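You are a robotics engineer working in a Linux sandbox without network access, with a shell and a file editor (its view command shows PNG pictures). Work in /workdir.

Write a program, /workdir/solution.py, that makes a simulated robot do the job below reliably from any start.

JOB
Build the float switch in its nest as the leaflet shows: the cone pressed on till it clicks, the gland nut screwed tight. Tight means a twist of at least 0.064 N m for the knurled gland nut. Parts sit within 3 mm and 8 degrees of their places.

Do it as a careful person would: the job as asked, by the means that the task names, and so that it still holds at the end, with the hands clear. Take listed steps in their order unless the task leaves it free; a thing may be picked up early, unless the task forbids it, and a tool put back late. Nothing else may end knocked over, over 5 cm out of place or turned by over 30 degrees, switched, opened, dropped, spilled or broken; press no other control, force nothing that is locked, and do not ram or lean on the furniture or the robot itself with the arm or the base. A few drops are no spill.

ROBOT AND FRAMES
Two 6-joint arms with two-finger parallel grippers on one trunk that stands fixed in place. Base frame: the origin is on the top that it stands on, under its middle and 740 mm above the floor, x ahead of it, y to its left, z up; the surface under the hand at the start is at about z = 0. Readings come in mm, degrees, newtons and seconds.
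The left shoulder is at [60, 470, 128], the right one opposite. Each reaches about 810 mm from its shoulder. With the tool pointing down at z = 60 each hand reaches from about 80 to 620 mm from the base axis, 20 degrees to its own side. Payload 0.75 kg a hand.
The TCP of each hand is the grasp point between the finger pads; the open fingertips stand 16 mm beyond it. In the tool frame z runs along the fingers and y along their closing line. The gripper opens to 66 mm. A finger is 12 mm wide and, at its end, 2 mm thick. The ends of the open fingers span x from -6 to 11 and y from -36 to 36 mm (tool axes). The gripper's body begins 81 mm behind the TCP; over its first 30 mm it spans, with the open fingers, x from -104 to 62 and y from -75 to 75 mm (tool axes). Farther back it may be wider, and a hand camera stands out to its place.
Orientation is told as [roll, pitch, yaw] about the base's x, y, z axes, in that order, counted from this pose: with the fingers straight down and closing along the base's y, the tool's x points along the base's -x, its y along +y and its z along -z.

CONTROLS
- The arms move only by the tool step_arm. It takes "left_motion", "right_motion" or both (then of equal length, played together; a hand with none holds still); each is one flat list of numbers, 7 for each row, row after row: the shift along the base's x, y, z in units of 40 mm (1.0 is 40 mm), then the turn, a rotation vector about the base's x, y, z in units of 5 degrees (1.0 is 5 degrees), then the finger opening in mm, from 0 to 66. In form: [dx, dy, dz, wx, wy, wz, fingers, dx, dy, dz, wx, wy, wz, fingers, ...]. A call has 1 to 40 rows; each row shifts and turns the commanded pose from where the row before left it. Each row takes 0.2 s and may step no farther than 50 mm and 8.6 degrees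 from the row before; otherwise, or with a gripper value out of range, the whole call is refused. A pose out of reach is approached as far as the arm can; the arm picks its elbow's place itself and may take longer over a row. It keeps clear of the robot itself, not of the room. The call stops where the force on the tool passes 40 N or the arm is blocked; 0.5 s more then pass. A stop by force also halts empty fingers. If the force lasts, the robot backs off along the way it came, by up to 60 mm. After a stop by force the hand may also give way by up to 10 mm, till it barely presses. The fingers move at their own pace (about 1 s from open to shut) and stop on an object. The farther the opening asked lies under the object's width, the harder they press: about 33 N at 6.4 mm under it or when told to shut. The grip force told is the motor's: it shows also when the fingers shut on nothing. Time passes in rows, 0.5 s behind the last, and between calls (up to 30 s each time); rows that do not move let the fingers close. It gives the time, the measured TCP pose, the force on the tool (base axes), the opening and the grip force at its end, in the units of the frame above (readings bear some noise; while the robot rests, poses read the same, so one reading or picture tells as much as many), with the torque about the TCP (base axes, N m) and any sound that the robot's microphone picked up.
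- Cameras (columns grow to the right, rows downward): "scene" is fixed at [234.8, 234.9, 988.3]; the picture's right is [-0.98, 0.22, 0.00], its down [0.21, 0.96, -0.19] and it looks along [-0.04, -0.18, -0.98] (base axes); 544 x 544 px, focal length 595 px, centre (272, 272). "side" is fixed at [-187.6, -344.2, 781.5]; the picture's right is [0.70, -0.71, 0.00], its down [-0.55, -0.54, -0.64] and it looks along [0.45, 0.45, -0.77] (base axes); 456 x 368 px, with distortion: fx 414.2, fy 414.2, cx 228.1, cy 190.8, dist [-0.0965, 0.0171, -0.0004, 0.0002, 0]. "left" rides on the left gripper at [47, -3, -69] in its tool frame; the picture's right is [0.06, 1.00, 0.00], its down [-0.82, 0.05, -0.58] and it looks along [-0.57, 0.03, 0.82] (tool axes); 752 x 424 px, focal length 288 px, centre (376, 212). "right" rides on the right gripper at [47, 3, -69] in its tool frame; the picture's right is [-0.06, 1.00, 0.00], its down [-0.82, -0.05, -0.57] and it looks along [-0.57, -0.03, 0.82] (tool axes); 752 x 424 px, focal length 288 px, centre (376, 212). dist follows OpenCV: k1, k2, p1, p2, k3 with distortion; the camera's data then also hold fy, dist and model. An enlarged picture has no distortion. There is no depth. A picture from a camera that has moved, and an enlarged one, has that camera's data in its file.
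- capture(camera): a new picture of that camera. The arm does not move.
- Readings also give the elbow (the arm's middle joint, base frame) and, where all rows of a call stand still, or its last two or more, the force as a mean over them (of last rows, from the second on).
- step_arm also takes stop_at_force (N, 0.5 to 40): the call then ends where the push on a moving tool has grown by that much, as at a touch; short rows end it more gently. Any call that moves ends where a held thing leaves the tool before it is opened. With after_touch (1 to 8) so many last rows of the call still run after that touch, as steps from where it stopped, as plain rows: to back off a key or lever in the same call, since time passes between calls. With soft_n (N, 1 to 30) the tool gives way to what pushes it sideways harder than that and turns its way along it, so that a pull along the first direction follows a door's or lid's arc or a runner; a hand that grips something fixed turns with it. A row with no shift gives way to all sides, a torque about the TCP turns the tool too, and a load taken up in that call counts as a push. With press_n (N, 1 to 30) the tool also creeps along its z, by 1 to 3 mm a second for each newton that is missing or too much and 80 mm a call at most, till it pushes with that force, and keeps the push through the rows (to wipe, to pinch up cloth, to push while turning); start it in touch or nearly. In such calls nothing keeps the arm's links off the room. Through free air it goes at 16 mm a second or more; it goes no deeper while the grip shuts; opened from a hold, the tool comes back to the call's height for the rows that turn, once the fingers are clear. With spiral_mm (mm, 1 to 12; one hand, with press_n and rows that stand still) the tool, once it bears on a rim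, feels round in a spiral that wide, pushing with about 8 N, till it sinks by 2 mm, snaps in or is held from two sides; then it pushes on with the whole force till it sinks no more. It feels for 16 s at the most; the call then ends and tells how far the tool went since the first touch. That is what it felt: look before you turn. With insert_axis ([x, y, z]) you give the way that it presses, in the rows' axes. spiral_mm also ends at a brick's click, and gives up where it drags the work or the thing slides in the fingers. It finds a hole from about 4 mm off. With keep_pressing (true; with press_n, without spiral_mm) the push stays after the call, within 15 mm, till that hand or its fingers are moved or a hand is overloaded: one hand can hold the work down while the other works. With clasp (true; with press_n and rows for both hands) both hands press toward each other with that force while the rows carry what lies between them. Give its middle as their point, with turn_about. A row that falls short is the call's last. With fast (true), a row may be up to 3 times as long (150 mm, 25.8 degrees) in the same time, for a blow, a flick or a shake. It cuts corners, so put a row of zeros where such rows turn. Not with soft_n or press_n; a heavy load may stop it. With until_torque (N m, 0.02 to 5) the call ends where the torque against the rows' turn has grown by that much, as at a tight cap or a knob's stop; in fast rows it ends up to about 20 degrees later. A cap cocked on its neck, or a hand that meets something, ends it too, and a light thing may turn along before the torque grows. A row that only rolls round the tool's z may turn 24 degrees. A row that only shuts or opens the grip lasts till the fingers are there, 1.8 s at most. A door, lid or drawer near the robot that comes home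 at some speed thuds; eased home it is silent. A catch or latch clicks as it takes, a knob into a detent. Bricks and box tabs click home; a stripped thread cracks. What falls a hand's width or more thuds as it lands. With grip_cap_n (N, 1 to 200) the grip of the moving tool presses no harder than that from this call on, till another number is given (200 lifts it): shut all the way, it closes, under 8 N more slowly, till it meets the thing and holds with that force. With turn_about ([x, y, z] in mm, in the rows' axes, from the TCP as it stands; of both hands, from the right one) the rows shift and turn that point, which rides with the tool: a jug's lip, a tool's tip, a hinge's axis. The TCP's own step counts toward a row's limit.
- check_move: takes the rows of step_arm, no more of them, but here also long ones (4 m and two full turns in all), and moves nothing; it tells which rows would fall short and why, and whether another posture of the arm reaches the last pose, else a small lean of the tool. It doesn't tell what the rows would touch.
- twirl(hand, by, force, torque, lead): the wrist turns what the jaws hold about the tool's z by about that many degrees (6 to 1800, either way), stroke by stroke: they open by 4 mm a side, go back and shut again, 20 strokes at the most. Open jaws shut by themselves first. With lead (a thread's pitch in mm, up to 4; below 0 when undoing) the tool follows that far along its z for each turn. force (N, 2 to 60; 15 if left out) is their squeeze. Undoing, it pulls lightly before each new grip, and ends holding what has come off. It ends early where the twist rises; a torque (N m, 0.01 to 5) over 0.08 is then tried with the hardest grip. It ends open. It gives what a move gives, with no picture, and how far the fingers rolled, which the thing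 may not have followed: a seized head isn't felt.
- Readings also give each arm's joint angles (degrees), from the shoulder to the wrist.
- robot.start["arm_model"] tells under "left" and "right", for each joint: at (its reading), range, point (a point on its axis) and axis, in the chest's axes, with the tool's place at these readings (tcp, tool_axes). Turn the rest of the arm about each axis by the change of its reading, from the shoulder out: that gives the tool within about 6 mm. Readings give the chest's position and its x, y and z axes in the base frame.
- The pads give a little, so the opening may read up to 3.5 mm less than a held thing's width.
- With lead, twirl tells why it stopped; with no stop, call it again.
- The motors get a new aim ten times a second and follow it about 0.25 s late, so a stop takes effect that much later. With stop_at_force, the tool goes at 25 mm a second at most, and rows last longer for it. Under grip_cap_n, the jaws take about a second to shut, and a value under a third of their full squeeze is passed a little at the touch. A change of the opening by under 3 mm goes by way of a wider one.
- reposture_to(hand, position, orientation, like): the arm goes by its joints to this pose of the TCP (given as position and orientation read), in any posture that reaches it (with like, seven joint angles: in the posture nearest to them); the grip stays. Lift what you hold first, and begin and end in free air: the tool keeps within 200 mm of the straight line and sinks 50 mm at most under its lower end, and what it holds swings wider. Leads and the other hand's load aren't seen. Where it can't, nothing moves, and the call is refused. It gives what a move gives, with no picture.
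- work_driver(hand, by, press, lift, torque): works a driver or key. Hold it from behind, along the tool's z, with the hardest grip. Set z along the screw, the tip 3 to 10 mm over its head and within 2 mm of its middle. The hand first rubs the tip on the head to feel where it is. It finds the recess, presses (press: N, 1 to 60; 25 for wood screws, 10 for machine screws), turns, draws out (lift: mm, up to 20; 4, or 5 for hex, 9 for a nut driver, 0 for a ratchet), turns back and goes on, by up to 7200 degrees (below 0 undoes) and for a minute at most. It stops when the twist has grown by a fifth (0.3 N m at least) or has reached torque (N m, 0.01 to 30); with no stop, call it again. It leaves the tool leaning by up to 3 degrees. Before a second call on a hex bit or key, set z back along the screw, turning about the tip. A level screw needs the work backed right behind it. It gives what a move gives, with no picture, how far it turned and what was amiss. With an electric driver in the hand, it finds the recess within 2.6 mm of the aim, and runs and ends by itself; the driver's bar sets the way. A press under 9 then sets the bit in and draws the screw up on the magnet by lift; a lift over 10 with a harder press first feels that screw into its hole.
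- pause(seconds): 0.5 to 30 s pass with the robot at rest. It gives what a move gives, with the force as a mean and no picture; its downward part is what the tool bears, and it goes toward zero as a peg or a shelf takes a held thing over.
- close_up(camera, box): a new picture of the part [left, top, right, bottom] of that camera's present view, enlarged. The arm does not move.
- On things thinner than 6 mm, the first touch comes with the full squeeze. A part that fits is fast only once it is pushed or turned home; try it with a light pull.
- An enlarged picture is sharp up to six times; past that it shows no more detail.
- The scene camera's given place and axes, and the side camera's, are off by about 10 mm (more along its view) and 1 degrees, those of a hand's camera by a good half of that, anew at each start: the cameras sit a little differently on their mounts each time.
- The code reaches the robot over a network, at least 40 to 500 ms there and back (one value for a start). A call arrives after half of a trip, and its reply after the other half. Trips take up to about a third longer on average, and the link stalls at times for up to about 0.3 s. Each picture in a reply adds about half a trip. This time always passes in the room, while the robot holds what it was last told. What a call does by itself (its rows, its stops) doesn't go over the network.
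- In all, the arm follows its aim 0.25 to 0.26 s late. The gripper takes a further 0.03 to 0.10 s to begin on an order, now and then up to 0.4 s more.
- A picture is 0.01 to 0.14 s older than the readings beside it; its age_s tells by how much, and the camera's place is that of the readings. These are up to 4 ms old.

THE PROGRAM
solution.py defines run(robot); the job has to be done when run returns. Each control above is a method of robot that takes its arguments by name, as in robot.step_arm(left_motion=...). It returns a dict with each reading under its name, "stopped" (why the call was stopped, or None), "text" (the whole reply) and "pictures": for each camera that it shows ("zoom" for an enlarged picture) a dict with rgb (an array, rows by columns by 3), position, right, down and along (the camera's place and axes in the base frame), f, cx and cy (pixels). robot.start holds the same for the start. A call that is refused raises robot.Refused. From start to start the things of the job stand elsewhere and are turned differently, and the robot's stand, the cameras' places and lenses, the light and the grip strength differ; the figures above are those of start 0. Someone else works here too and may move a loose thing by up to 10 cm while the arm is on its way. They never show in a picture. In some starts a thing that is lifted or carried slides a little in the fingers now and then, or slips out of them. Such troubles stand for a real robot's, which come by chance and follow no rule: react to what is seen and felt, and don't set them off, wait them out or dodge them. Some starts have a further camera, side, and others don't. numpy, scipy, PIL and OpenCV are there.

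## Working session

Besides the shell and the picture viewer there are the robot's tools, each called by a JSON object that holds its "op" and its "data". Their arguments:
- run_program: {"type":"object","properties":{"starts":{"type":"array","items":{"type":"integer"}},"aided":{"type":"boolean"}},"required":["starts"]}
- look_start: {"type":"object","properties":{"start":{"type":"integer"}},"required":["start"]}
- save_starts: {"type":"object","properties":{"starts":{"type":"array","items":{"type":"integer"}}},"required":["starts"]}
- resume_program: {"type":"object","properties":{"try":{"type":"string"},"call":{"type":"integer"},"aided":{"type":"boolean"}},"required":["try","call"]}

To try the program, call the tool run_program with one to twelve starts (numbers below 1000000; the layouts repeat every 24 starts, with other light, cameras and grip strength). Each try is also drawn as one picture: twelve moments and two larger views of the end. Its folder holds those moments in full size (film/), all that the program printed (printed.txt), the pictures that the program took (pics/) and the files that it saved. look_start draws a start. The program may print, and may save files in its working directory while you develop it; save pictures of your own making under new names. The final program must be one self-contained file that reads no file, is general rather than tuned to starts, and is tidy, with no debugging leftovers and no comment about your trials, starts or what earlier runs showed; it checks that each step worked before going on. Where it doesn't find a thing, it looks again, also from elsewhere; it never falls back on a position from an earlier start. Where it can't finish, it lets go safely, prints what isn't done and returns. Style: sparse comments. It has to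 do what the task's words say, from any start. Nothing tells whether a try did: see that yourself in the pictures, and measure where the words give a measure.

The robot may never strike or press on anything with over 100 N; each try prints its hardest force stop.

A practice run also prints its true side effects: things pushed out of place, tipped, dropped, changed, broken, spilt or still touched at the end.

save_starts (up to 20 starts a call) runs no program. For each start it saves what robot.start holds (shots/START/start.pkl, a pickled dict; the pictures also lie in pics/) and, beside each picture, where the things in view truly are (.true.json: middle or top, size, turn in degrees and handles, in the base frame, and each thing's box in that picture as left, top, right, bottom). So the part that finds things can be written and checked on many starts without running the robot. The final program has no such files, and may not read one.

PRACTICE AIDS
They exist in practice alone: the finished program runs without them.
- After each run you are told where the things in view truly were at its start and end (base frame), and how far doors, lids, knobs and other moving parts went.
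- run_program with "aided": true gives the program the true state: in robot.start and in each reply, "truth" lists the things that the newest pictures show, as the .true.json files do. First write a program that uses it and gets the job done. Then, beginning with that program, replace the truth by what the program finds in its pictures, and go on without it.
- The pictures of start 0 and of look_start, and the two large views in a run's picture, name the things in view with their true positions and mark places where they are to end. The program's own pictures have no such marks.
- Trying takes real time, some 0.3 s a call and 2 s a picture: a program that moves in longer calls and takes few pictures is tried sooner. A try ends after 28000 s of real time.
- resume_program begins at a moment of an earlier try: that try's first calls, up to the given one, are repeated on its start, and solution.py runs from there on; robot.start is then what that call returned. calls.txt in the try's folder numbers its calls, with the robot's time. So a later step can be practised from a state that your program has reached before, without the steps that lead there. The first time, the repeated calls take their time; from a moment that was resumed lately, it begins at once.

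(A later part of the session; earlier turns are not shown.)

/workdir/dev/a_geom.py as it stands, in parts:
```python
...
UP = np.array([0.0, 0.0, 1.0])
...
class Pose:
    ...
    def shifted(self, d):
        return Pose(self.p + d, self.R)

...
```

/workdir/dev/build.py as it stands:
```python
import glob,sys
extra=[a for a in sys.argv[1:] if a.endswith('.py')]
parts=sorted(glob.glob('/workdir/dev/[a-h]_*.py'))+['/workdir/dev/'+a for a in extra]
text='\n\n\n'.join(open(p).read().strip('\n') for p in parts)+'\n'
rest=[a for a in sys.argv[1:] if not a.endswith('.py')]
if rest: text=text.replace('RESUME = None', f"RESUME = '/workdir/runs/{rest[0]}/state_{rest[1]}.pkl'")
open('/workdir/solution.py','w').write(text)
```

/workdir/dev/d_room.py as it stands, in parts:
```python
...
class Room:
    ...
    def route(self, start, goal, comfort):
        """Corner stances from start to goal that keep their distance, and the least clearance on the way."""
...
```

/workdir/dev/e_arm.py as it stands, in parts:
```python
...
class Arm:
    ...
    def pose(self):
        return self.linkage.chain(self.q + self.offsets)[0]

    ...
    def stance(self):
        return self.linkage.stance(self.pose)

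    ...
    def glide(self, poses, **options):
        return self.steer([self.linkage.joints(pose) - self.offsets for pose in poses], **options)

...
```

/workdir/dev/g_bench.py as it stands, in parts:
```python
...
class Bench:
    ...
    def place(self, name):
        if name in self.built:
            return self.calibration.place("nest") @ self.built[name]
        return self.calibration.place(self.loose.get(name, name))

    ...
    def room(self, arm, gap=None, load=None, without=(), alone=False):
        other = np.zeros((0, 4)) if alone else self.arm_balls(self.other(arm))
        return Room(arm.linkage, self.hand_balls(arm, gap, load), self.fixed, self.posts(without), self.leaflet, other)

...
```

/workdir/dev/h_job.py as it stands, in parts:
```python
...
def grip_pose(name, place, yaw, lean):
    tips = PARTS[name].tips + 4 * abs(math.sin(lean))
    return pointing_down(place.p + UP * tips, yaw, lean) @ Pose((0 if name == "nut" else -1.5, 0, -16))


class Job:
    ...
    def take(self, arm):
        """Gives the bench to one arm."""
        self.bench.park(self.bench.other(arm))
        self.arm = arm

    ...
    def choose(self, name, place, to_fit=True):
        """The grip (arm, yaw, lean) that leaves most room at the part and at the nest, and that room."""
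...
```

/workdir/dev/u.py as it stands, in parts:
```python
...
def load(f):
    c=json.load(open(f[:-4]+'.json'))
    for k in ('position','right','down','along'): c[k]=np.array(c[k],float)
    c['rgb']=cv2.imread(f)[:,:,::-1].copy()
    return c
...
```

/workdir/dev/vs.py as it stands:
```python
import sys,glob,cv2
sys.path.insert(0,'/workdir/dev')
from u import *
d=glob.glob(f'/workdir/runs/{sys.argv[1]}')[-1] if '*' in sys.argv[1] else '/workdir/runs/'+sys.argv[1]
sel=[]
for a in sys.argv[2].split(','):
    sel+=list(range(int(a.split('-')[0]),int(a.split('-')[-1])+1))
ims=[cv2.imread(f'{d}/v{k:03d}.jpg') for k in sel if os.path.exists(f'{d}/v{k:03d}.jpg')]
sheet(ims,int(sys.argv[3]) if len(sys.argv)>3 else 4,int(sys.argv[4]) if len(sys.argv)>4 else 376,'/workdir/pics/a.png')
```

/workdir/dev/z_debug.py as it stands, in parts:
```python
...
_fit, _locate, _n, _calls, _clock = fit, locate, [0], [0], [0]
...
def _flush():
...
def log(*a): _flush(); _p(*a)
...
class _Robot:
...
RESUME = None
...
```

```bash
cd /workdir; for s in 51 53 57; do echo "#### $s"; awk '/== \(carrier\)/{f=1} f{print; n++} n>'$([ $s = 57 ] && echo 75 || echo 52)'{exit}' runs/041_start$s/log.txt | grep -v "guide sup\|^travel\|^add\|^fit_in" | cut -c1-175; done
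```

```text
#### 51
== (carrier) #105 t200
choose(carrier, [  78.65 -121.13    0.  ], True) -> ((right, 4.36, 0.00), 50.00)  #105(+0) t200
   [41] carrier sup 0.76 n 175 loc 0.85 at [  78.7  -123.32    0.5 ] tilt [-0.05  0.13] yaw 27
settle([  78.76 -123.7    51.7 ], 2.00) -> None miss [-1.13  0.71  0.97] [ 0.35  0.12 -0.43] #110(+2) t215
   [42] carrier sup 0.72 n 296 loc 0.83 at [  78.94 -122.44    0.89] tilt [-0.14  0.15] yaw 28
settle([  78.54 -123.9    48.78], 1.20) -> None miss [ 0.05 -1.09  0.51] [ 0.42  0.08 -0.71] #113(+2) t218
settle([  78.54 -123.9    20.28], 0.90) -> None miss [-0.32  0.47  0.96] [ 0.23 -0.21  0.22] #115(+1) t221
set_fingers(0) -> None gap 36.9 sq 32.7 F [-1.5 -7.4  0. ] z 19.5 #116(+1) t223
pick(carrier) -> True gap 36.9 offsets [ 0.47  0.26  0.02  1.44 -2.37  4.42] #117(+12) t225
== (right) #117 t225
   [43] carrier sup 0.68 n 233 loc 0.00 at [ 2.69  0.18 18.77] tilt [-1.36 -1.  ] yaw 42
   [43] cup sup 0.81 n 287 loc 0.00 at [155.94  17.34   8.22] tilt [-0.09  0.34] yaw 56
landmark(right, ., carrier, [156.44  15.03  55.  ]) -> [155.86  17.64  55.19]  #119(+0) t232
settle([155.54  20.03 100.99], 1.50, [ 2.58  0.11 18.78], 4) -> None miss [-1.22  0.64  0.79] [ 0.46 -0.12 -0.06] #120(+1) t234
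settle([155.54  20.03  84.49], 1.00, [ 2.58  0.11 18.78], 2) -> None miss [ 0.1  -0.07  0.43] [-0.08  0.07  0.01] #122(+2) t237
   [44] carrier sup 0.66 n 234 loc 0.00 at [ 2.68  0.19 18.82] tilt [-1.42 -1.1 ] yaw 42
   [44] cup sup 0.82 n 311 loc 0.00 at [155.85  17.4    8.44] tilt [-0.09  0.38] yaw 56
landmark(right, ., carrier, [155.86  17.64  55.19]) -> [155.77  17.73  55.37]  #123(+0) t237
settle([155.38  20.    84.74], 0.45, [ 2.62  0.14 18.83], 2.50) -> None miss [0.26 0.32 1.79] [0.53 0.13 0.18] #128(+5) t243
line_up(right, [155.86  17.64  55.19]) -> [155.77  17.73  55.37] gap 36.9 F [ -2.7 -11.6  -1.3] foot [155.51  17.41  64.08] tilt [-0.12  0.53] #128(+9) t243
bear(3) -> True z 72.3 F [1.1 4.1 7.4] Mz -0.01 q6 -23 lag [ 0.08 -0.38  0.44 -0.27 -0.97  0.41] #134(+1) t252
bear(0) -> True z 72.2 F [2.3 6.9 5.1] Mz -0.01 q6 -23 lag [ 0.07  0.72  0.34 -0.29 -1.14  0.38] #135(+1) t254
   [45] carrier sup 0.67 n 172 loc 0.00 at [ 2.21  0.01 19.18] tilt [-1.93 -0.79] yaw 42
insert(right, [155.77  17.73  55.37]) -> True gap 36.9 F [2.3 6.9 5.1] foot [155.34  19.03  53.55] tilt [0.04 0.18] #136(+8) t254
set_fingers(42.50) -> None gap 39.9 sq 0.0 F [0.5 1.9 1.8] z 72.1 #137(+1) t256
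   [46] cup sup 0.04 n 402 loc 0.00 at [159.57  14.29   7.73] tilt [ 0.06 -0.01] yaw 56
   [46] nest sup 0.50 n 292 loc 0.00 at [156.44  16.28  -0.52] tilt [-0.25  0.02] yaw 46
landmark(right, ., carrier, [156.44  15.03  55.  ]) -> [156.35  16.28  54.56]  #140(+0) t260
   [47] carrier sup 0.11 n 223 loc 0.00 at [153.41  25.01  54.14] tilt [-17.94  -1.62] yaw 77
   [48] cup sup 0.02 n 407 loc 0.00 at [152.15  13.65   7.97] tilt [-0.04 -0.02] yaw 56
   [48] nest sup 0.49 n 296 loc 0.00 at [157.11  15.33  -0.85] tilt [ 0.08 -0.03] yaw 46
landmark(right, ., carrier, [156.44  15.03  55.  ]) -> [157.14  15.31  54.28]  #142(+0) t266
   [49] carrier sup 0.11 n 177 loc 0.00 at [151.76  20.9   44.31] tilt [ 3.52 39.48] yaw 60
   [50] cup sup 0.04 n 421 loc 0.00 at [155.47  17.68   7.9 ] tilt [-0.02  0.03] yaw 56
   [50] nest sup 0.47 n 277 loc 0.00 at [155.57  15.38  -0.95] tilt [-0.11  0.12] yaw 46
landmark(right, ., carrier, [156.44  15.03  55.  ]) -> [155.54  15.42  54.2 ]  #144(+0) t276
   [51] carrier sup 0.15 n 161 loc 0.00 at [139.36  21.58  38.93] tilt [-9.2  41.56] yaw 59
inspect(right, carrier) -> False  #144(+6) t276
!! Mishap: the microswitch carrier doesn't sit in its place. Trying again.
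set_fingers(48.30) -> None gap 40.3 sq 0.0 F [ 2.6 11.1 -0.7] z 147.3 #145(+1) t284
back_off() -> None  #146(+2) t285
#### 53
== (carrier) #112 t209
choose(carrier, [ -28.55 -125.13    0.  ], True) -> ((right, 5.24, 0.00), 38.33)  #112(+0) t209
   [40] carrier sup 0.72 n 180 loc 0.87 at [ -27.91 -124.63    1.82] tilt [0.1  0.06] yaw 108
settle([ -27.18 -126.13   52.62], 2.00) -> None miss [0.38 0.46 1.87] [-0.01  0.13  0.11] #116(+2) t217
   [41] carrier sup 0.67 n 285 loc 0.87 at [ -28.11 -124.94    1.74] tilt [ 0.26 -0.02] yaw 107
settle([ -27.28 -126.39   49.55], 1.20) -> None miss [ 0.14 -0.04 -0.04] [0.11 0.12 0.2 ] #118(+1) t219
settle([ -27.28 -126.39   21.05], 0.90) -> None miss [ 0.77 -0.21  0.08] [ 0.15  0.06 -0.05] #122(+3) t225
set_fingers(0) -> None gap 36.6 sq 32.7 F [-1.1  4.9  0.4] z 21.5 #123(+1) t226
pick(carrier) -> True gap 36.6 offsets [-0.3  -0.12  0.29  0.65  0.09 -1.46] #124(+12) t228
== (right) #124 t228
   [42] carrier sup 0.74 n 230 loc 0.00 at [ 1.26 -0.15 20.15] tilt [-0.41  0.05] yaw 12
   [42] cup sup 0.82 n 287 loc 0.00 at [154.82  14.82   7.94] tilt [0.09 0.12] yaw 55
landmark(right, ., carrier, [155.05  14.64  55.  ]) -> [154.91  14.93  54.95]  #126(+0) t235
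settle([155.22  16.01 102.11], 1.50, [ 1.26 -0.15 20.15], 4) -> None miss [ 0.74 -0.84  0.14] [ 0.11 -0.32 -0.21] #127(+1) t236
settle([155.22  16.01  85.61], 1.00, [ 1.26 -0.15 20.15], 2) -> None miss [0.21 0.44 1.35] [-0.05  0.3  -0.17] #129(+2) t239
   [43] carrier sup 0.73 n 233 loc 0.00 at [ 1.54 -0.16 19.98] tilt [-1.93 -0.13] yaw 12
   [43] cup sup 0.83 n 302 loc 0.00 at [154.63  14.43   7.79] tilt [0.14 0.16] yaw 55
landmark(right, ., carrier, [154.91  14.93  54.95]) -> [154.76  14.57  54.82]  #130(+0) t239
settle([155.07  15.67  85.45], 0.45, [ 1.33 -0.17 20.12], 2.50) -> None miss [-0.23  0.14 -0.  ] [ 0.1   0.29 -0.18] #134(+4) t244
line_up(right, [154.91  14.93  54.95]) -> [154.76  14.57  54.82] gap 36.6 F [ 2.2  7.2 -2.6] foot [154.99  14.43  65.32] tilt [-0.29  0.1 ] #134(+8) t244
bear(3) -> True z 73.2 F [-0.5 -1.4  5.7] Mz -0.05 q6 13 lag [ 0.04 -0.64  0.43 -0.31 -0.99  0.23] #138(+1) t251
bear(0) -> True z 73.3 F [-1.1  2.2  0.9] Mz -0.02 q6 12 lag [ 0.1   0.41  0.58 -0.35 -1.59  0.57] #139(+1) t252
   [44] carrier sup 0.74 n 167 loc 0.00 at [ 1.28 -0.15 20.22] tilt [-0.64  0.19] yaw 12
insert(right, [154.76  14.57  54.82]) -> True gap 36.6 F [-1.1  2.2  0.9] foot [155.08  15.86  53.12] tilt [ 0.04 -0.34] #140(+6) t252
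set_fingers(42.50) -> None gap 41.4 sq 0.0 F [ 1.1 11.1  2.5] z 72.4 #141(+1) t254
   [45] cup sup 0.78 n 377 loc 0.00 at [154.86  14.39   7.37] tilt [0.13 0.13] yaw 55
landmark(right, ., carrier, [155.05  14.64  55.  ]) -> [154.98  14.5   54.47]  #144(+0) t258
   [46] carrier sup 0.94 n 190 loc 0.00 at [154.99  14.29  53.88] tilt [-0.09 -0.24] yaw 47
   [47] cup sup 0.82 n 348 loc 0.00 at [154.44  13.99   7.5 ] tilt [-0.02 -0.12] yaw 55
landmark(right, ., carrier, [155.05  14.64  55.  ]) -> [154.42  13.89  54.58]  #146(+0) t263
   [48] carrier sup 0.91 n 187 loc 0.00 at [154.66  13.75  53.99] tilt [0.46 0.13] yaw 47
   [49] cup sup 0.83 n 404 loc 0.00 at [155.41  13.08   7.6 ] tilt [ 0.1  -0.26] yaw 55
landmark(right, ., carrier, [155.05  14.64  55.  ]) -> [155.5   12.85  54.66]  #148(+0) t271
   [50] carrier sup 0.88 n 218 loc 0.00 at [155.55  13.    54.11] tilt [0.66 0.31] yaw 47
inspect(right, carrier) -> False  #148(+6) t271
!! Mishap: the microswitch carrier doesn't sit in its place. Trying again.
set_fingers(50.50) -> None gap 50.3 sq 0.1 F [ 2.1 14.4  2.9] z 146.1 #149(+1) t273
back_off() -> None  #150(+2) t275
== (carrier) #150 t275
choose(carrier, [155.16  14.83  54.64], True) -> ((right, 0.35, 0.00), 35.31)  #150(+0) t275
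#### 57
== (carrier) #109 t177
choose(carrier, [393.25 378.65   0.  ], True) -> ((left, 5.93, 0.00), 66.00)  #109(+0) t177
   [40] carrier sup 0.69 n 191 loc 0.84 at [393.76 378.28   0.72] tilt [0.18 0.03] yaw 23
settle([395.21 377.77  51.65], 2.00) -> None miss [-1.06 -0.78 -0.59] [0.08 0.32 0.2 ] #112(+1) t182
   [41] carrier sup 0.66 n 294 loc 0.82 at [393.63 378.15   0.76] tilt [0.24 0.07] yaw 23
settle([395.14 377.6   48.68], 1.20) -> None miss [-0.7  -0.52  0.31] [-0.1  -0.24  0.31] #114(+1) t184
settle([395.14 377.6   20.18], 0.90) -> None miss [ 0.75 -0.49  0.81] [-0.11 -0.08 -0.47] #118(+3) t189
set_fingers(0) -> None gap 37.0 sq 28.6 F [-5.4  0.4  1.8] z 18.3 #119(+1) t190
pick(carrier) -> True gap 37.0 offsets [-0.76 -0.39 -0.44  2.76  1.    1.47] #120(+11) t191
== (left) #120 t191
   [42] carrier sup 0.57 n 249 loc 0.00 at [-0.27 -0.02 17.94] tilt [-0.4   0.75] yaw 137
   [42] cup sup 0.74 n 265 loc 0.00 at [197.93 199.65   8.38] tilt [0.07 0.03] yaw 55
landmark(left, ., carrier, [197.14 199.16  55.  ]) -> [197.99 199.67  55.32]  #122(+0) t196
settle([197.69 199.43 100.26], 1.50, [-0.31  0.01 17.94], 4) -> None miss [ 0.81 -0.41  0.26] [ 0.59  0.03 -0.79] #123(+1) t198
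settle([197.69 199.43  83.76], 1.00, [-0.31  0.01 17.94], 2) -> None miss [-0.12  0.19  0.17] [-0.38 -0.32  0.24] #124(+1) t199
   [43] carrier sup 0.57 n 250 loc 0.00 at [-0.28 -0.03 17.93] tilt [-0.3  0.7] yaw 137
   [43] cup sup 0.79 n 282 loc 0.00 at [197.86 199.62   8.26] tilt [0.1  0.03] yaw 55
landmark(left, ., carrier, [197.99 199.67  55.32]) -> [197.95 199.64  55.22]  #125(+0) t199
settle([197.63 199.38  83.64], 0.45, [-0.28 -0.03 17.93], 2.50) -> None miss [ 0.08 -0.15  1.57] [-0.05 -0.41  0.25] #128(+3) t202
line_up(left, [197.99 199.67  55.32]) -> [197.95 199.64  55.22] gap 37.0 F [-1.8  4.6  0.4] foot [197.87 199.8   64.15] tilt [ 0.41 -0.05] #128(+6) t202
bear(3) -> True z 74.1 F [ 1.4 -1.4  9.3] Mz -0.06 q6 -78 lag [ 0.2  -0.8  -0.3  -0.29 -0.32  0.11] #133(+1) t209
bear(0) -> True z 73.6 F [-1.9  2.9 -0.9] Mz 0.02 q6 -78 lag [ 0.15 -0.05 -0.7  -0.24 -0.47  0.04] #134(+1) t210
   [44] carrier sup 0.59 n 186 loc 0.00 at [-0.43  0.03 18.03] tilt [-0.29  0.79] yaw 137
insert(left, [197.95 199.64  55.22]) -> True gap 37.0 F [-1.9  2.9 -0.9] foot [197.96 200.74  55.41] tilt [-0.06 -0.  ] #135(+7) t210
set_fingers(42.50) -> None gap 39.8 sq 0.1 F [ 0.1  1.4 -0.9] z 73.8 #136(+1) t212
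   [45] cup sup 0.80 n 323 loc 0.00 at [197.3  199.73   8.43] tilt [-0. -0.] yaw 55
landmark(left, ., carrier, [197.14 199.16  55.  ]) -> [197.3  199.73  55.37]  #139(+0) t216
   [46] carrier sup 0.93 n 186 loc 0.00 at [198.02 199.83  54.99] tilt [-0.29 -0.47] yaw 63
   [47] cup sup 0.82 n 319 loc 0.00 at [196.12 199.87   8.5 ] tilt [-0.08 -0.  ] yaw 55
landmark(left, ., carrier, [197.14 199.16  55.  ]) -> [196.06 199.87  55.43]  #141(+0) t224
   [48] carrier sup 0.90 n 176 loc 0.00 at [197.01 199.95  55.09] tilt [-0.09 -0.16] yaw 64
   [49] cup sup 0.78 n 318 loc 0.00 at [196.12 198.79   8.46] tilt [-0.05 -0.05] yaw 55
landmark(left, ., carrier, [197.14 199.16  55.  ]) -> [196.08 198.74  55.39]  #143(+0) t230
   [50] carrier sup 0.92 n 182 loc 0.00 at [196.98 199.08  55.  ] tilt [-0.25 -0.27] yaw 63
inspect(left, carrier) -> False  #143(+6) t230
!! Mishap: the microswitch carrier doesn't sit in its place. Trying again.
set_fingers(49.90) -> None gap 49.9 sq 0.1 F [-2.3  4.1 -1.9] z 143.8 #144(+1) t231
back_off() -> None  #145(+2) t233
== (carrier) #145 t233
choose(carrier, [198.   199.47  54.62], True) -> ((left, 3.49, 0.00), 35.97)  #145(+0) t233
   [51] nest sup 0.73 n 259 loc 0.88 at [196.53 199.06  -0.53] tilt [0.17 0.06] yaw 45
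settle([196.13 198.89 105.14], 2.00) -> None miss [ 0.93  0.04 -0.87] [ 0.2  -0.12  0.03] #148(+1) t237
   [52] nest sup 0.68 n 243 loc 0.86 at [196.41 199.1   -0.39] tilt [ 0.16 -0.02] yaw 45
settle([195.95 198.92 102.27], 1.20) -> None miss [ 0.23 -0.36  0.92] [-0.41 -0.5   0.12] #150(+1) t238
settle([195.95 198.92  73.77], 0.90) -> None miss [-0.01 -0.02  0.23] [-0.28  0.4  -0.14] #152(+1) t241
set_fingers(0) -> None gap 51.4 sq 26.7 F [ 0.9 -1.5  7.6] z 72.7 #153(+1) t242
pick(carrier) FAILED the fingers don't close on the microswitch carrier #153 t242
!! Mishap: the fingers don't close on the microswitch carrier. Trying again.
set_fingers(59.40) -> None gap 59.4 sq 0.1 F [-0.4  1.6  2.9] z 71.9 #154(+1) t243
back_off() -> None  #155(+2) t246
== (carrier) #155 t246
choose(carrier, [197.88 199.49  54.62], True) -> ((left, 1.05, 0.00), 33.04)  #155(+0) t246
   [53] nest sup 0.75 n 249 loc 0.89 at [197.34 200.18  -0.99] tilt [-0.38 -0.36] yaw 45
settle([198.84 201.44 104.72], 2.00) -> None miss [-0.   -0.09  1.48] [-0.03 -0.18 -0.53] #159(+2) t257
   [54] nest sup 0.74 n 227 loc 0.89 at [197.09 199.55  -0.77] tilt [-0.21 -0.17] yaw 45
settle([198.69 201.03 101.92], 1.20) -> None miss [-0.46  0.6  -0.98] [ 0.15 -0.07 -0.52] #161(+1) t259
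settle([198.69 201.03  73.42], 0.90) -> None miss [-0.3  -0.17  0.79] [-0.52 -0.27  0.12] #163(+1) t262
set_fingers(0) -> None gap 50.9 sq 26.9 F [-4.4  7.   1.9] z 72.6 #164(+1) t263
pick(carrier) FAILED the fingers don't close on the microswitch carrier #164 t263
!! Mishap: the fingers don't close on the microswitch carrier. Trying again.
```

```bash
cd /workdir; echo "#### 52"; awk '/== \(guide\)/{f=1} f{print; n++} n>30{exit}' runs/041_start52/log.txt | grep -v "^add\|^fit_in" | cut -c1-185; echo "#### 59"; awk '/== \(nut\)/{f=1} f{print; n++} n>44{exit}' runs/041_start59/log.txt | grep -v "^add\|^fit_in" | cut -c1-185; echo "#### 63"; awk '/== \(cone\)/{f=1} f{print; n++} n>50{exit}' runs/041_start63/log.txt | grep -v "^add\|^fit_in" | cut -c1-185
```

```text
#### 52
== (guide) #82 t168
choose(guide, [-41.31 185.85   0.  ], True) -> ((left, 5.93, 0.00), 34.43)  #82(+0) t168
travel(right, [ 310. -470.  280.]) -> None miss [-1.61 -0.35 -7.97 -0.32  0.67 -0.14] stance [  0.08 251.61 287.97   0.06  -0.67] #83(+1) t175
travel(left, [-39.9  185.34  94.  ]) -> None miss [ 0.12 -4.51 -2.43  0.38  0.2  -0.2 ] stance [-109.65  297.47   96.43   89.85   -0.32] #84(+1) t180
   [32] guide sup 0.00 n 0 loc 0.00 at [-36.4  168.08  -0.  ] tilt [0. 0.] yaw -0
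pick(guide) FAILED the ball guide isn't where it was #85 t180
!! Mishap: the ball guide isn't where it was. Trying again.
set_fingers(50.00) -> None gap 50.0 sq 0.0 F [ 0.8 -0.7  2.5] z 96.0 #86(+1) t182
back_off() -> None  #87(+2) t185
== (guide) #87 t185
travel(left, [310. 470. 280.]) -> None miss [-4.02 -2.48 -1.95  0.84  0.11  0.1 ] stance [  0.56 254.03 281.95  -0.66  -0.11] #88(+1) t190
   [33] guide sup 0.21 n 175 loc 0.54 at [ 67.92 178.24   0.1 ] tilt [-0.01 -1.  ] yaw 8
   [34] guide sup 0.23 n 174 loc 0.61 at [ 51.31 179.29  -0.15] tilt [-0.06 -0.92] yaw 10
   [35] guide sup 0.15 n 31 loc 0.46 at [ 211.2  -620.34    2.54] tilt [ 0.01 -0.04] yaw -0
   [36] guide sup 0.08 n 159 loc 0.40 at [-127.56 -606.44   -0.37] tilt [-0.09  0.11] yaw 0
travel(left, [264.79 326.61 280.  ]) -> None miss [ 1.49 -0.86 -1.92 -0.23  0.53 -0.06] stance [-35.03 248.29 281.92   0.1   -0.3 ] #94(+1) t196
travel(right, [ 264.79 -326.61  280.  ]) -> None miss [ 2.47  2.   -2.21 -0.2   0.64  0.27] stance [ 34.95 246.82 282.21  -0.22  -0.64] #95(+1) t198
   [37] guide sup 0.20 n 174 loc 0.54 at [ 67.94 177.77   0.13] tilt [-0.22 -0.69] yaw 1
   [38] guide sup 0.21 n 174 loc 0.61 at [ 51.54 178.02  -0.19] tilt [-0.12 -0.14] yaw -1
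   [39] guide sup 0.09 n 159 loc 0.45 at [ -76.58 -606.05   -0.1 ] tilt [-0.24  0.15] yaw 0
   [40] guide sup 0.11 n 52 loc 0.50 at [ 552.9  -470.88    0.91] tilt [ 0.03 -0.06] yaw -0
travel(right, [ 264.79 -613.39  280.  ]) -> None miss [-1.97  2.81  0.46 -0.22  0.21 -0.05] stance [-35.27 253.23 279.54   0.31  -0.05] #101(+1) t204
travel(left, [264.79 613.39 280.  ]) -> None miss [-0.4  -0.51 -0.69  0.4   0.1   0.02] stance [ 35.04 250.62 280.69  -0.06   0.14] #102(+1) t208
   [41] guide sup 0.19 n 174 loc 0.53 at [ 61.89 177.42   0.15] tilt [-0.11 -0.32] yaw -3
   [42] guide sup 0.23 n 173 loc 0.61 at [ 51.22 179.22  -0.32] tilt [ 0.23 -0.7 ] yaw 25
   [43] guide sup 0.14 n 31 loc 0.46 at [ 211.41 -620.33    2.52] tilt [ 0.01 -0.04] yaw 0
   [44] guide sup 0.11 n 148 loc 0.43 at [-218.38 -611.31   -0.23] tilt [-0.1   0.09] yaw -0
travel(left, [185.   253.49 280.  ]) -> None miss [ 0.21 -0.94  0.53  0.12  0.41 -0.19] stance [-59.93 249.09 279.47   0.13  -0.31] #108(+1) t215
travel(right, [ 185.   -253.49  280.  ]) -> None miss [ 1.95  5.9  -1.28 -0.01  0.11 -0.09] stance [ 59.7  243.92 281.28   0.38  -0.06] #109(+1) t219
   [45] guide sup 0.21 n 174 loc 0.54 at [ 67.97 177.89   0.07] tilt [-0.19 -0.62] yaw -5
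#### 59
== (nut) #219 t364
choose(nut, [510.63 262.54   0.  ], True) -> ((left, 0.00, 0.00), 31.36)  #219(+0) t364
travel(left, [510.63 262.54  78.  ]) -> None miss [ 3.83  0.37  2.2   0.09 -0.07  0.23] stance [-24.94 492.86  75.8   24.71   0.07] #220(+1) t369
   [63] nut sup 0.24 n 119 loc 0.78 at [509.93 262.7    0.61] tilt [ 0.01 -0.05] yaw 0
settle([509.99 262.68  45.58], 2.00) -> None miss [-1.18 -0.21 -0.24] [-0.22 -0.01 -0.17] #223(+2) t372
   [64] nut sup 0.28 n 192 loc 0.76 at [509.98 262.48   1.25] tilt [-0.07 -0.03] yaw 0
settle([510.1  262.46  43.13], 1.20) -> None miss [ 0.31 -0.1  -0.09] [-0.24 -0.21 -0.1 ] #225(+1) t373
settle([510.1  262.46  24.13], 0.90) -> None miss [ 0.09 -0.33  0.31] [ 0.06 -0.35  0.05] #228(+2) t377
set_fingers(0) -> None gap 23.8 sq 27.5 F [-9.7  5.   0.7] z 23.9 #229(+1) t378
pick(nut) -> True gap 23.8 offsets [ 1.9   0.78  0.59 -5.79 -0.3  -3.58] #230(+11) t380
== (left) #230 t380
travel(left, [226.7   82.56 152.8 ]) -> None miss [-1.44  1.99 -5.38  0.52  0.4  -0.03] stance [-66.63 424.21 158.17  26.25  -0.29] #231(+1) t386
   [65] nut sup 0.49 n 117 loc 0.00 at [ 0.68 -0.09 20.42] tilt [ 1.44 -0.19] yaw 180
   [65] cone sup 0.76 n 201 loc 0.00 at [227.21  82.66  50.4 ] tilt [-0.12 -0.16] yaw 55
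landmark(left, ., nut, [226.37  82.82 100.  ]) -> [227.09  82.5  100.34]  #232(+0) t386
settle([227.87  81.99 151.01], 1.50, [ 0.66 -0.09 20.68], 4) -> None miss [ 0.98 -0.47  1.59] [-0.22 -0.38 -0.04] #234(+2) t388
settle([227.87  81.99 133.81], 1.00, [ 0.66 -0.09 20.68], 2) -> None miss [ 0.18  0.66 -0.71] [-0.05  0.45  0.14] #237(+3) t391
   [66] nut sup 0.43 n 114 loc 0.00 at [ 0.67 -0.06 20.43] tilt [ 1.37 -0.18] yaw 180
   [66] cone sup 0.79 n 161 loc 0.00 at [227.31  82.6   50.4 ] tilt [-0.08 -0.09] yaw 55
landmark(left, ., nut, [227.09  82.5  100.34]) -> [227.23  82.51 100.34]  #238(+0) t391
settle([228.14  81.9  133.56], 0.45, [ 0.74 -0.07 20.44], 2.50) -> None miss [-0.01  0.3   0.43] [0.01 0.59 0.13] #243(+5) t397
line_up(left, [227.09  82.5  100.34]) -> [227.23  82.51 100.34] gap 23.8 F [ 0.2 -1.9  1.5] foot [227.24  82.21 112.7 ] tilt [-0.59  0.01] #243(+11) t397
   [67] nut sup 0.47 n 47 loc 0.00 at [-11.05  -0.07  26.34] tilt [32.11  1.76] yaw -173
insert(left, [227.23  82.51 100.34]) -> False gap 23.8 F [  5.1 -12.2   3.6] foot [236.01  75.65 102.77] tilt [-22.83  21.77] #249(+6) t403
   [68] nut sup 0.55 n 89 loc 0.00 at [-4.36 -0.36 19.4 ] tilt [31.4   1.64] yaw -173
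   [68] cone sup 0.35 n 88 loc 0.00 at [226.78  82.31  50.59] tilt [-0. -0.] yaw 55
   [68] cup sup 0.00 n 0 loc 0.00 at [227.23  82.51   8.34] tilt [0. 0.] yaw 55
   [68] nest sup 0.63 n 140 loc 0.00 at [226.44  81.61  -0.84] tilt [-0.04 -0.02] yaw 45
landmark(left, ., nut, [227.23  82.51 100.34]) -> [226.43  81.6   99.28]  #251(+0) t405
settle([232.12  77.53 147.9 ], 1.50, [-4.36 -0.36 19.4 ], 4) -> None miss [-0.62  0.09  0.91] [-0.31 -0.24 -0.17] #252(+1) t407
   >> 256 ['heard: pop']
   >> 258 ['heard: snap']
settle([232.12  77.53 130.7 ], 1.00, [-4.36 -0.36 19.4 ], 2) FAILED the left hand doesn't get to its place #261 t416
line_up(left, [226.43  81.6   99.28]) FAILED the left hand doesn't get to its place #261 t416
!! Mishap: the left hand doesn't get to its place. Trying again.
   [69] nut sup 0.45 n 74 loc 0.00 at [ 2.92 -0.3  12.2 ] tilt [31.39  1.4 ] yaw -173
choose(nut, [275. -25.   0.]) -> ((left, 3.14, 0.00), -0.54)  #263(+0) t418
choose(nut, [350. 100.   0.]) -> ((left, 2.62, 0.00), 38.87)  #263(+0) t418
travel(left, [355.09 107.57  33.61]) -> None miss [-0.01 -2.08  0.04 -0.66  0.22  0.02] stance [-50.68 465.82  33.57 106.17  32.55] #264(+1) t424
   [70] nut sup 0.40 n 66 loc 0.00 at [ 4.29 -0.42 10.24] tilt [32.83  3.5 ] yaw -171
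   >> 273 ['stops so far: 1, the hardest at 40 N', 'stopped in row 2 (left hand): the force on the tool passed its limit at 40 N (the readings are from after the stop); the commanded po
   >> 274 ['stops so far: 1, the hardest at 40 N']
settle([355.67 107.91  12.03], 3.00) FAILED the left hand doesn't get to its place #274 t435
#### 63
== (cone) #206 t394
choose(cone, [225.07 222.97   0.  ], True) -> ((left, 2.62, 0.00), 9.72)  #206(+0) t394
travel(left, [223.78 223.72 104.  ]) -> None miss [ 1.35  1.09 -5.32  0.1  -0.36 -0.22] stance [ -56.7   295.85  109.32 -153.08   -0.26] #208(+2) t406
   [56] cone sup 0.76 n 214 loc 0.95 at [225.15 223.66   0.79] tilt [0.11 0.12] yaw -0
settle([223.68 224.47  83.62], 2.00) -> None miss [ 0.74 -0.12  0.95] [-0.03  0.09 -0.03] #211(+2) t410
   [57] cone sup 0.75 n 262 loc 0.96 at [224.74 223.8    0.57] tilt [0.12 0.15] yaw -0
settle([223.41 224.65  80.5 ], 1.20) -> None miss [ 0.32 -0.82  3.6 ] [-0.71 -0.33 -0.04] #215(+3) t414
settle([223.41 224.65  67.5 ], 0.90) -> None miss [-0.36  0.82  0.25] [-0.09 -0.19  0.02] #219(+3) t420
set_fingers(0) -> None gap 13.9 sq 31.8 F [ 0.2 -0.3 -0.2] z 68.4 #220(+1) t421
pick(cone) -> True gap 13.9 offsets [ 0.83  0.44  0.62 -1.06  0.6   2.74] #221(+15) t423
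== (left) #221 t423
travel(left, [155.8   15.46 170.94]) -> None miss [-2.39  3.17  7.49 -0.29  0.01 -0.01] stance [ -77.89  468.03  163.45 -151.74   -0.32] #222(+1) t428
   [58] cone sup 0.70 n 202 loc 0.00 at [ 0.11 -0.55 67.11] tilt [-0.11  0.5 ] yaw -30
   [58] cup sup 0.00 n 0 loc 0.00 at [155.71  15.56   8.  ] tilt [0. 0.] yaw 55
   [58] nest sup 0.78 n 95 loc 0.00 at [156.53  15.94   1.02] tilt [0.   0.09] yaw 45
landmark(left, ., cone, [155.71  15.56  50.  ]) -> [156.54  15.97  50.86]  #223(+0) t428
settle([156.52  15.93 171.  ], 1.50, [ 0.12 -0.51 67.13], 4) -> None miss [0.   0.2  0.44] [-0.4  -0.27  0.01] #225(+2) t431
settle([156.52  15.93 129.5 ], 1.00, [ 0.12 -0.51 67.13], 2) -> None miss [-0.65 -0.47  0.24] [-0.19  0.09 -0.14] #226(+1) t433
   [59] cone sup 0.70 n 200 loc 0.00 at [ 0.07 -0.55 67.18] tilt [-0.08  0.56] yaw -30
   [59] cup sup 0.00 n 0 loc 0.00 at [156.54  15.97   8.86] tilt [0. 0.] yaw 55
   [59] nest sup 0.78 n 128 loc 0.00 at [156.12  16.28   1.23] tilt [0.07 0.16] yaw 45
landmark(left, ., cone, [156.54  15.97  50.86]) -> [156.15  16.33  51.04]  #227(+0) t433
settle([156.21  16.34 129.71], 0.45, [ 0.08 -0.53 67.17], 2.50) -> None miss [-0.01 -0.3   1.77] [-0.13  0.29 -0.05] #230(+3) t438
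line_up(left, [156.54  15.97  50.86]) -> [156.15  16.33  51.04] gap 13.9 F [-1.3  6.8  0.6] foot [156.16  16.63  60.77] tilt [-0.29 -0.13] #230(+7) t438
   >> 233 ['heard: snap']
   [60] cone sup 0.71 n 168 loc 0.00 at [ 0.17 -0.4  67.05] tilt [-0.19  0.44] yaw -30
insert(left, [156.15  16.33  51.04]) -> True gap 13.6 F [ 0.5 -9.3 14.8] foot [156.16  16.5   52.51] tilt [0.21 0.05] #234(+4) t443
set_fingers(19.90) -> None gap 19.8 sq 0.0 F [ 1.6 -4.3  2.3] z 119.8 #235(+1) t446
travel(left, [159.88  39.19 172.  ]) -> None miss [ 0.32  1.08 -1.46  0.51  0.58 -0.01] stance [-77.02 443.12 173.46 157.03   0.4 ] #238(+2) t461
   [61] cup sup 0.00 n 0 loc 0.00 at [155.71  15.56   8.  ] tilt [0. 0.] yaw 55
   [61] nest sup 0.68 n 188 loc 0.00 at [157.11  16.21  -0.54] tilt [-0.04  0.08] yaw 45
landmark(left, ., cone, [155.71  15.56  50.  ]) -> [157.1   16.24  49.54]  #239(+0) t461
   [62] cone sup 0.70 n 244 loc 0.00 at [156.87  16.38  52.58] tilt [0.25 0.1 ] yaw 55
travel(left, [159.88  39.19 172.  ]) -> None miss [-0.39 -1.98  2.73 -0.41 -0.42  0.01] stance [-76.84 440.29 169.27 156.83  -0.33] #240(+1) t465
   [63] cup sup 0.00 n 0 loc 0.00 at [155.71  15.56   8.  ] tilt [0. 0.] yaw 55
   [63] nest sup 0.67 n 173 loc 0.00 at [156.86  16.23  -0.51] tilt [-0.    0.09] yaw 45
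landmark(left, ., cone, [155.71  15.56  50.  ]) -> [156.86  16.26  49.56]  #241(+0) t465
   [64] cone sup 0.73 n 226 loc 0.00 at [156.65  16.45  52.59] tilt [0.28 0.06] yaw 55
travel(left, [159.88  39.19 172.  ]) -> None miss [ 0.64  0.61 -0.62 -0.05  0.14 -0.09] stance [-77.04 442.58 172.62 157.13  -0.07] #242(+1) t469
   [65] cup sup 0.00 n 0 loc 0.00 at [155.71  15.56   8.  ] tilt [0. 0.] yaw 55
   [65] nest sup 0.68 n 185 loc 0.00 at [156.88  16.4   -0.44] tilt [-0.04  0.11] yaw 45
landmark(left, ., cone, [155.71  15.56  50.  ]) -> [156.87  16.44  49.62]  #243(+0) t469
   [66] cone sup 0.70 n 246 loc 0.00 at [156.67  16.6   52.77] tilt [0.27 0.09] yaw 55
inspect(left, cone) -> False  #243(+7) t469
!! Mishap: the cone doesn't sit in its place. Trying again.
set_fingers(27.80) -> None gap 27.6 sq 0.0 F [-0.4  5.  -0.9] z 172.9 #244(+1) t471
back_off() -> None  #244(+1) t471
== (cone) #244 t471
choose(cone, [155.53  15.76  52.99], True) -> ((right, 0.17, 0.00), 34.83)  #244(+0) t471
```

```bash
cd /workdir; python3 dev/vs.py 041_start59 63-70 4 470; cp pics/a.png pics/b.png; awk '/== \(guide\)/{exit} {print}' runs/041_start52/log.txt | grep "^travel\|^==\|^pick\|^set_down\|^survey\|guide" | cut -c1-200
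```

```text
travel(left, [310. 470. 280.]) -> None miss [-0.9 -1.2 -1.3  0.2  0.2 -0.2] stance [  0.27 250.9  281.3   -0.07  -0.2 ] #2(+1) t6
travel(right, [ 310. -470.  280.]) -> None miss [-1.   0.5 -0.9 -0.4  0.1  0.2] stance [ -0.11 251.   280.9   -0.09  -0.1 ] #3(+1) t9
   [8] guide sup 0.14 n 30 loc 0.43 at [ 201.26 -621.22    3.09] tilt [ 0.01 -0.05] yaw -0
   [9] guide sup 0.07 n 159 loc 0.44 at [-135.41 -605.36   -0.43] tilt [-0.03  0.04] yaw -0
   [10] guide sup 0.77 n 171 loc 0.66 at [-38.41 187.95   0.5 ] tilt [ 0.15 -0.04] yaw -0
survey((nest, cup, guide, ball, carrier, gasket, cone, nut)) -> None {'nest': [100.0, 18.0, 0.0], 'cone': [225.0, -93.0, 0.0], 'cup': [142.0, -331.0, 0.0], 'carrier': [56.0, -243.0, 0.0], 'guide': [-3
travel(left, [110.56   9.49 150.  ]) -> None miss [ 3.66 -4.21  5.7  -1.91 -0.09  0.12] stance [ -84.13  458.7   144.3  -136.     -1.3 ] #16(+1) t26
travel(left, [ 96.25  18.55 115.  ]) -> None miss [ 1.02 -2.25 -0.09  0.83  0.52  0.52] stance [-85.52 450.58 115.09  85.    -0.53] #19(+1) t37
travel(left, [101.04  21.48 115.  ]) -> None miss [-0.41  0.15  0.27 -0.09 -1.1  -0.63] stance [-84.72 450.58 114.73 -24.65  -0.28] #21(+1) t44
travel(left, [310. 470. 280.]) -> None miss [-2.6  -1.92 -6.   -0.21  0.86  0.28] stance [  0.44 252.61 286.    -0.71  -0.86] #23(+1) t51
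travel(right, [110.57   9.12 150.  ]) -> None miss [ 3.07  3.02  5.7   1.63  0.08 -0.39] stance [ 84.3  478.46 144.3   56.07   1.1 ] #24(+1) t57
travel(right, [ 96.38  17.59 115.  ]) -> None miss [ 0.02  0.04 -2.16 -0.95  0.47  0.13] stance [ 85.73 488.91 117.16 -85.86  -0.47] #27(+1) t66
travel(right, [101.2   21.75 115.  ]) -> None miss [0.03 0.44 1.99 1.06 0.24 0.28] stance [ 85.21 493.04 113.01 164.51  -0.91] #30(+2) t77
travel(right, [97.1  19.38 85.63]) -> None miss [-1.26  0.36 -0.79 -1.09  0.26  0.63] stance [ 85.51 490.52  86.43 -96.14  23.93] #33(+2) t89
pick(ball, False) -> False gap 18.2 offsets [ 2.17 -1.02 -1.11 -6.    0.45 -0.4 ] #43(+12) t102
travel(right, [126.4  117.36  42.86]) -> None miss [ 0.68  0.2   3.47  1.14  0.24 -0.07] stance [  83.61  590.83   39.39 -163.34   22.88] #44(+1) t107
set_down(right) -> None  #49(+6) t114
== (cup) #49 t114
travel(right, [ 144.92 -330.49   94.  ]) -> None miss [ 3.36 -3.1  -8.85 -2.86 -0.1  -0.26] stance [ 60.23 164.29 102.85 -39.95  -0.89] #50(+1) t122
pick(cup) -> True gap 51.1 offsets [ 2.25 -0.63 -0.44 -6.08 -0.12 -1.09] #60(+11) t135
== (right) #60 t135
travel(right, [101.09  19.49  92.87]) -> None miss [-1.26 -0.45 17.19  0.98 -0.37 -0.08] stance [ 85.06 491.76  75.69 -34.92   1.55] #61(+1) t141
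travel(right, [115.33  36.25 120.  ]) -> None miss [ 1.54  0.14  0.35  0.27 -0.25 -0.04] stance [ 83.93 508.97 119.65 -33.89   0.37] #81(+1) t168
```

View /workdir/pics/b.png

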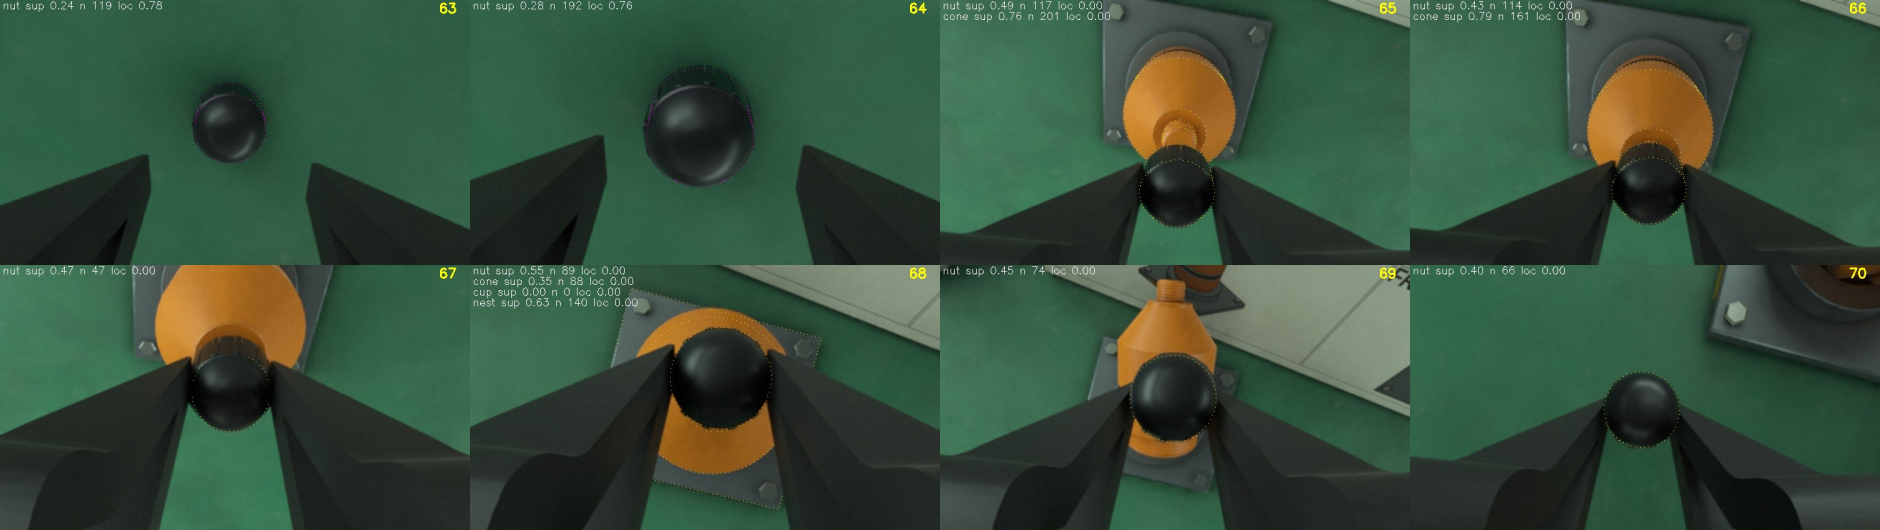

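View /workdir/runs/041_start52/film.png

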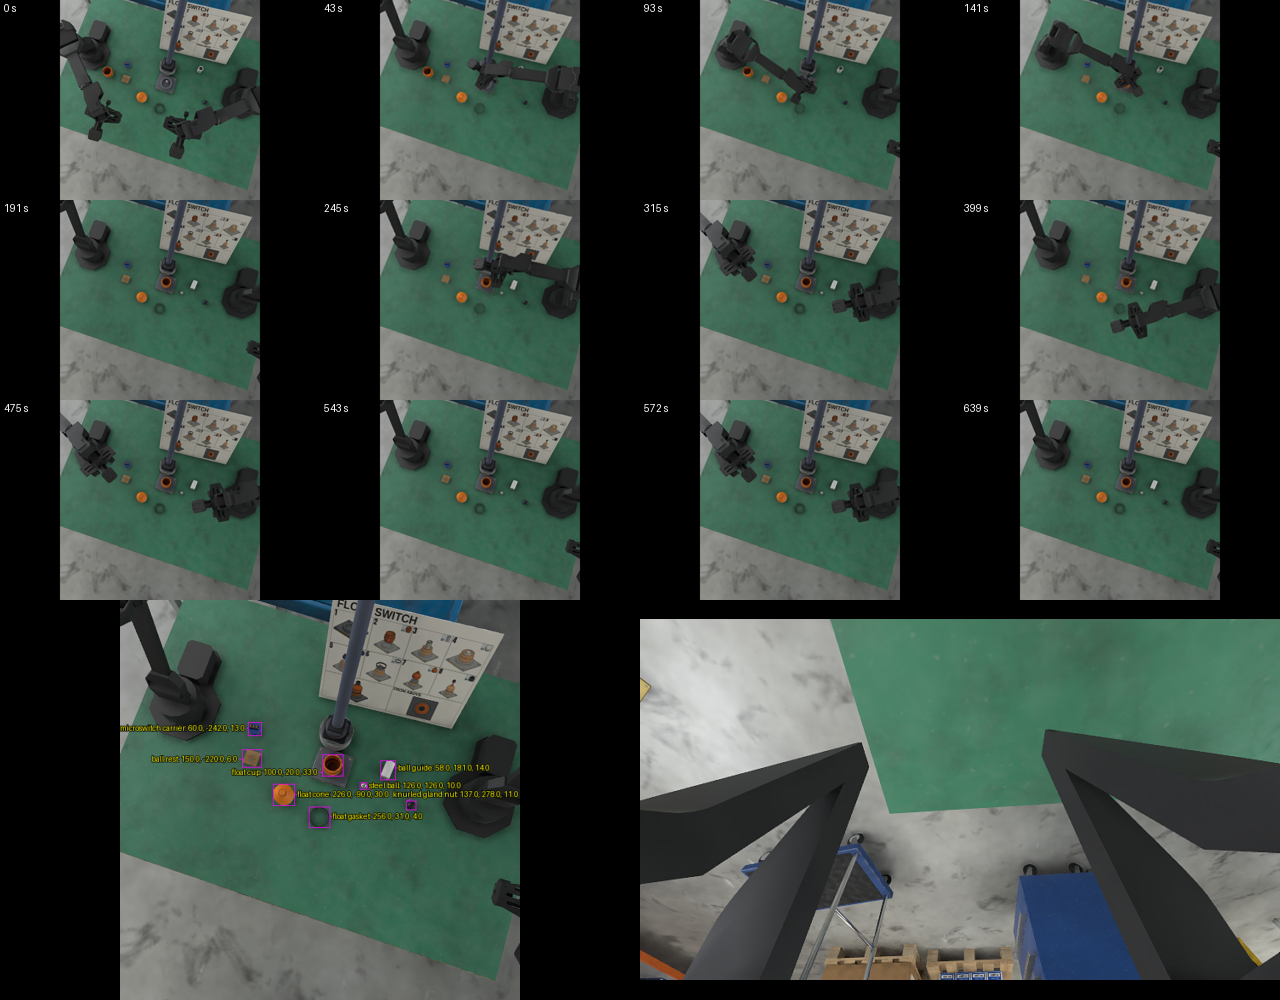

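```bash
cd /workdir; cat > dev/n11.py <<'EOF'
def run(robot):
    job, _calls[0], _n[0] = pickle.load(open(RESUME, 'rb')); r = _Robot(robot); job.bench.robot = r
    for arm in job.bench.arms.values(): arm.robot = r
    try:
        b = job.bench
        planned = b.place('guide'); (arm, yaw, lean), room = job.choose('guide', planned)
        job.take(arm); arm.opening = 42
        goal = grip_pose('guide', planned, yaw, lean).shifted(UP * 38)
        corners, clear = b.room(arm).route(arm.stance, arm.linkage.stance(goal), 50)
        path = arm.path(corners, goal)
        for k in range(0, len(path), 2):
            arm.glide(path[k:k + 2])
            rep = r.capture(camera='scene')
            log(k, arm.pose.p, [(t['centre'], t.get('tilt')) for t in rep.get('truth', []) if 'guide' in t['name']])
    except Exception: log(traceback.format_exc())
    _flush()
EOF
python3 dev/build.py z_debug.py n11.py 041_start52 82
```

```text
(no output)
```

{"op": "resume_program", "data": {"try": "041_start52", "call": 82, "aided": true}}

```text
start 52: the program ran to its end; ended at 196 s after 23 calls; force stops 0; side effects: none; picture: runs/042_start52/film.png
truly, at the start (base frame, mm): float cup middle [147.0, -329.0, 25.0], turned -4.0 degrees; ball guide middle [-40.0, 188.0, 25.0], turned 178.0 degrees; steel ball middle [89.0, 22.0, 18.0], turned 57.0 degrees; microswitch carrier middle [60.0, -242.0, 13.0], turned 101.0 degrees; float gasket middle [256.0, 31.0, 4.0], turned -117.0 degrees; float cone middle [226.0, -90.0, 30.0], turned 5.0 degrees; knurled gland nut middle [137.0, 278.0, 11.0], turned -170.0 degrees; ball rest middle [150.0, -220.0, 6.0], turned 90.0 degrees
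truly, at the end (base frame, mm): float cup middle [100.0, 20.0, 33.0], turned 26.0 degrees; ball guide middle [57.0, 181.0, 14.0], turned 85.0 degrees; steel ball middle [126.0, 126.0, 10.0], turned -13.0 degrees; microswitch carrier middle [60.0, -242.0, 13.0], turned 101.0 degrees; float gasket middle [256.0, 31.0, 4.0], turned -117.0 degrees; float cone middle [226.0, -90.0, 30.0], turned 5.0 degrees; knurled gland nut middle [137.0, 278.0, 11.0], turned -170.0 degrees; leaflet middle [-210.0, 114.0, 133.0], turned 94.0 degrees; ball rest middle [150.0, -220.0, 6.0], turned 90.0 degrees
```

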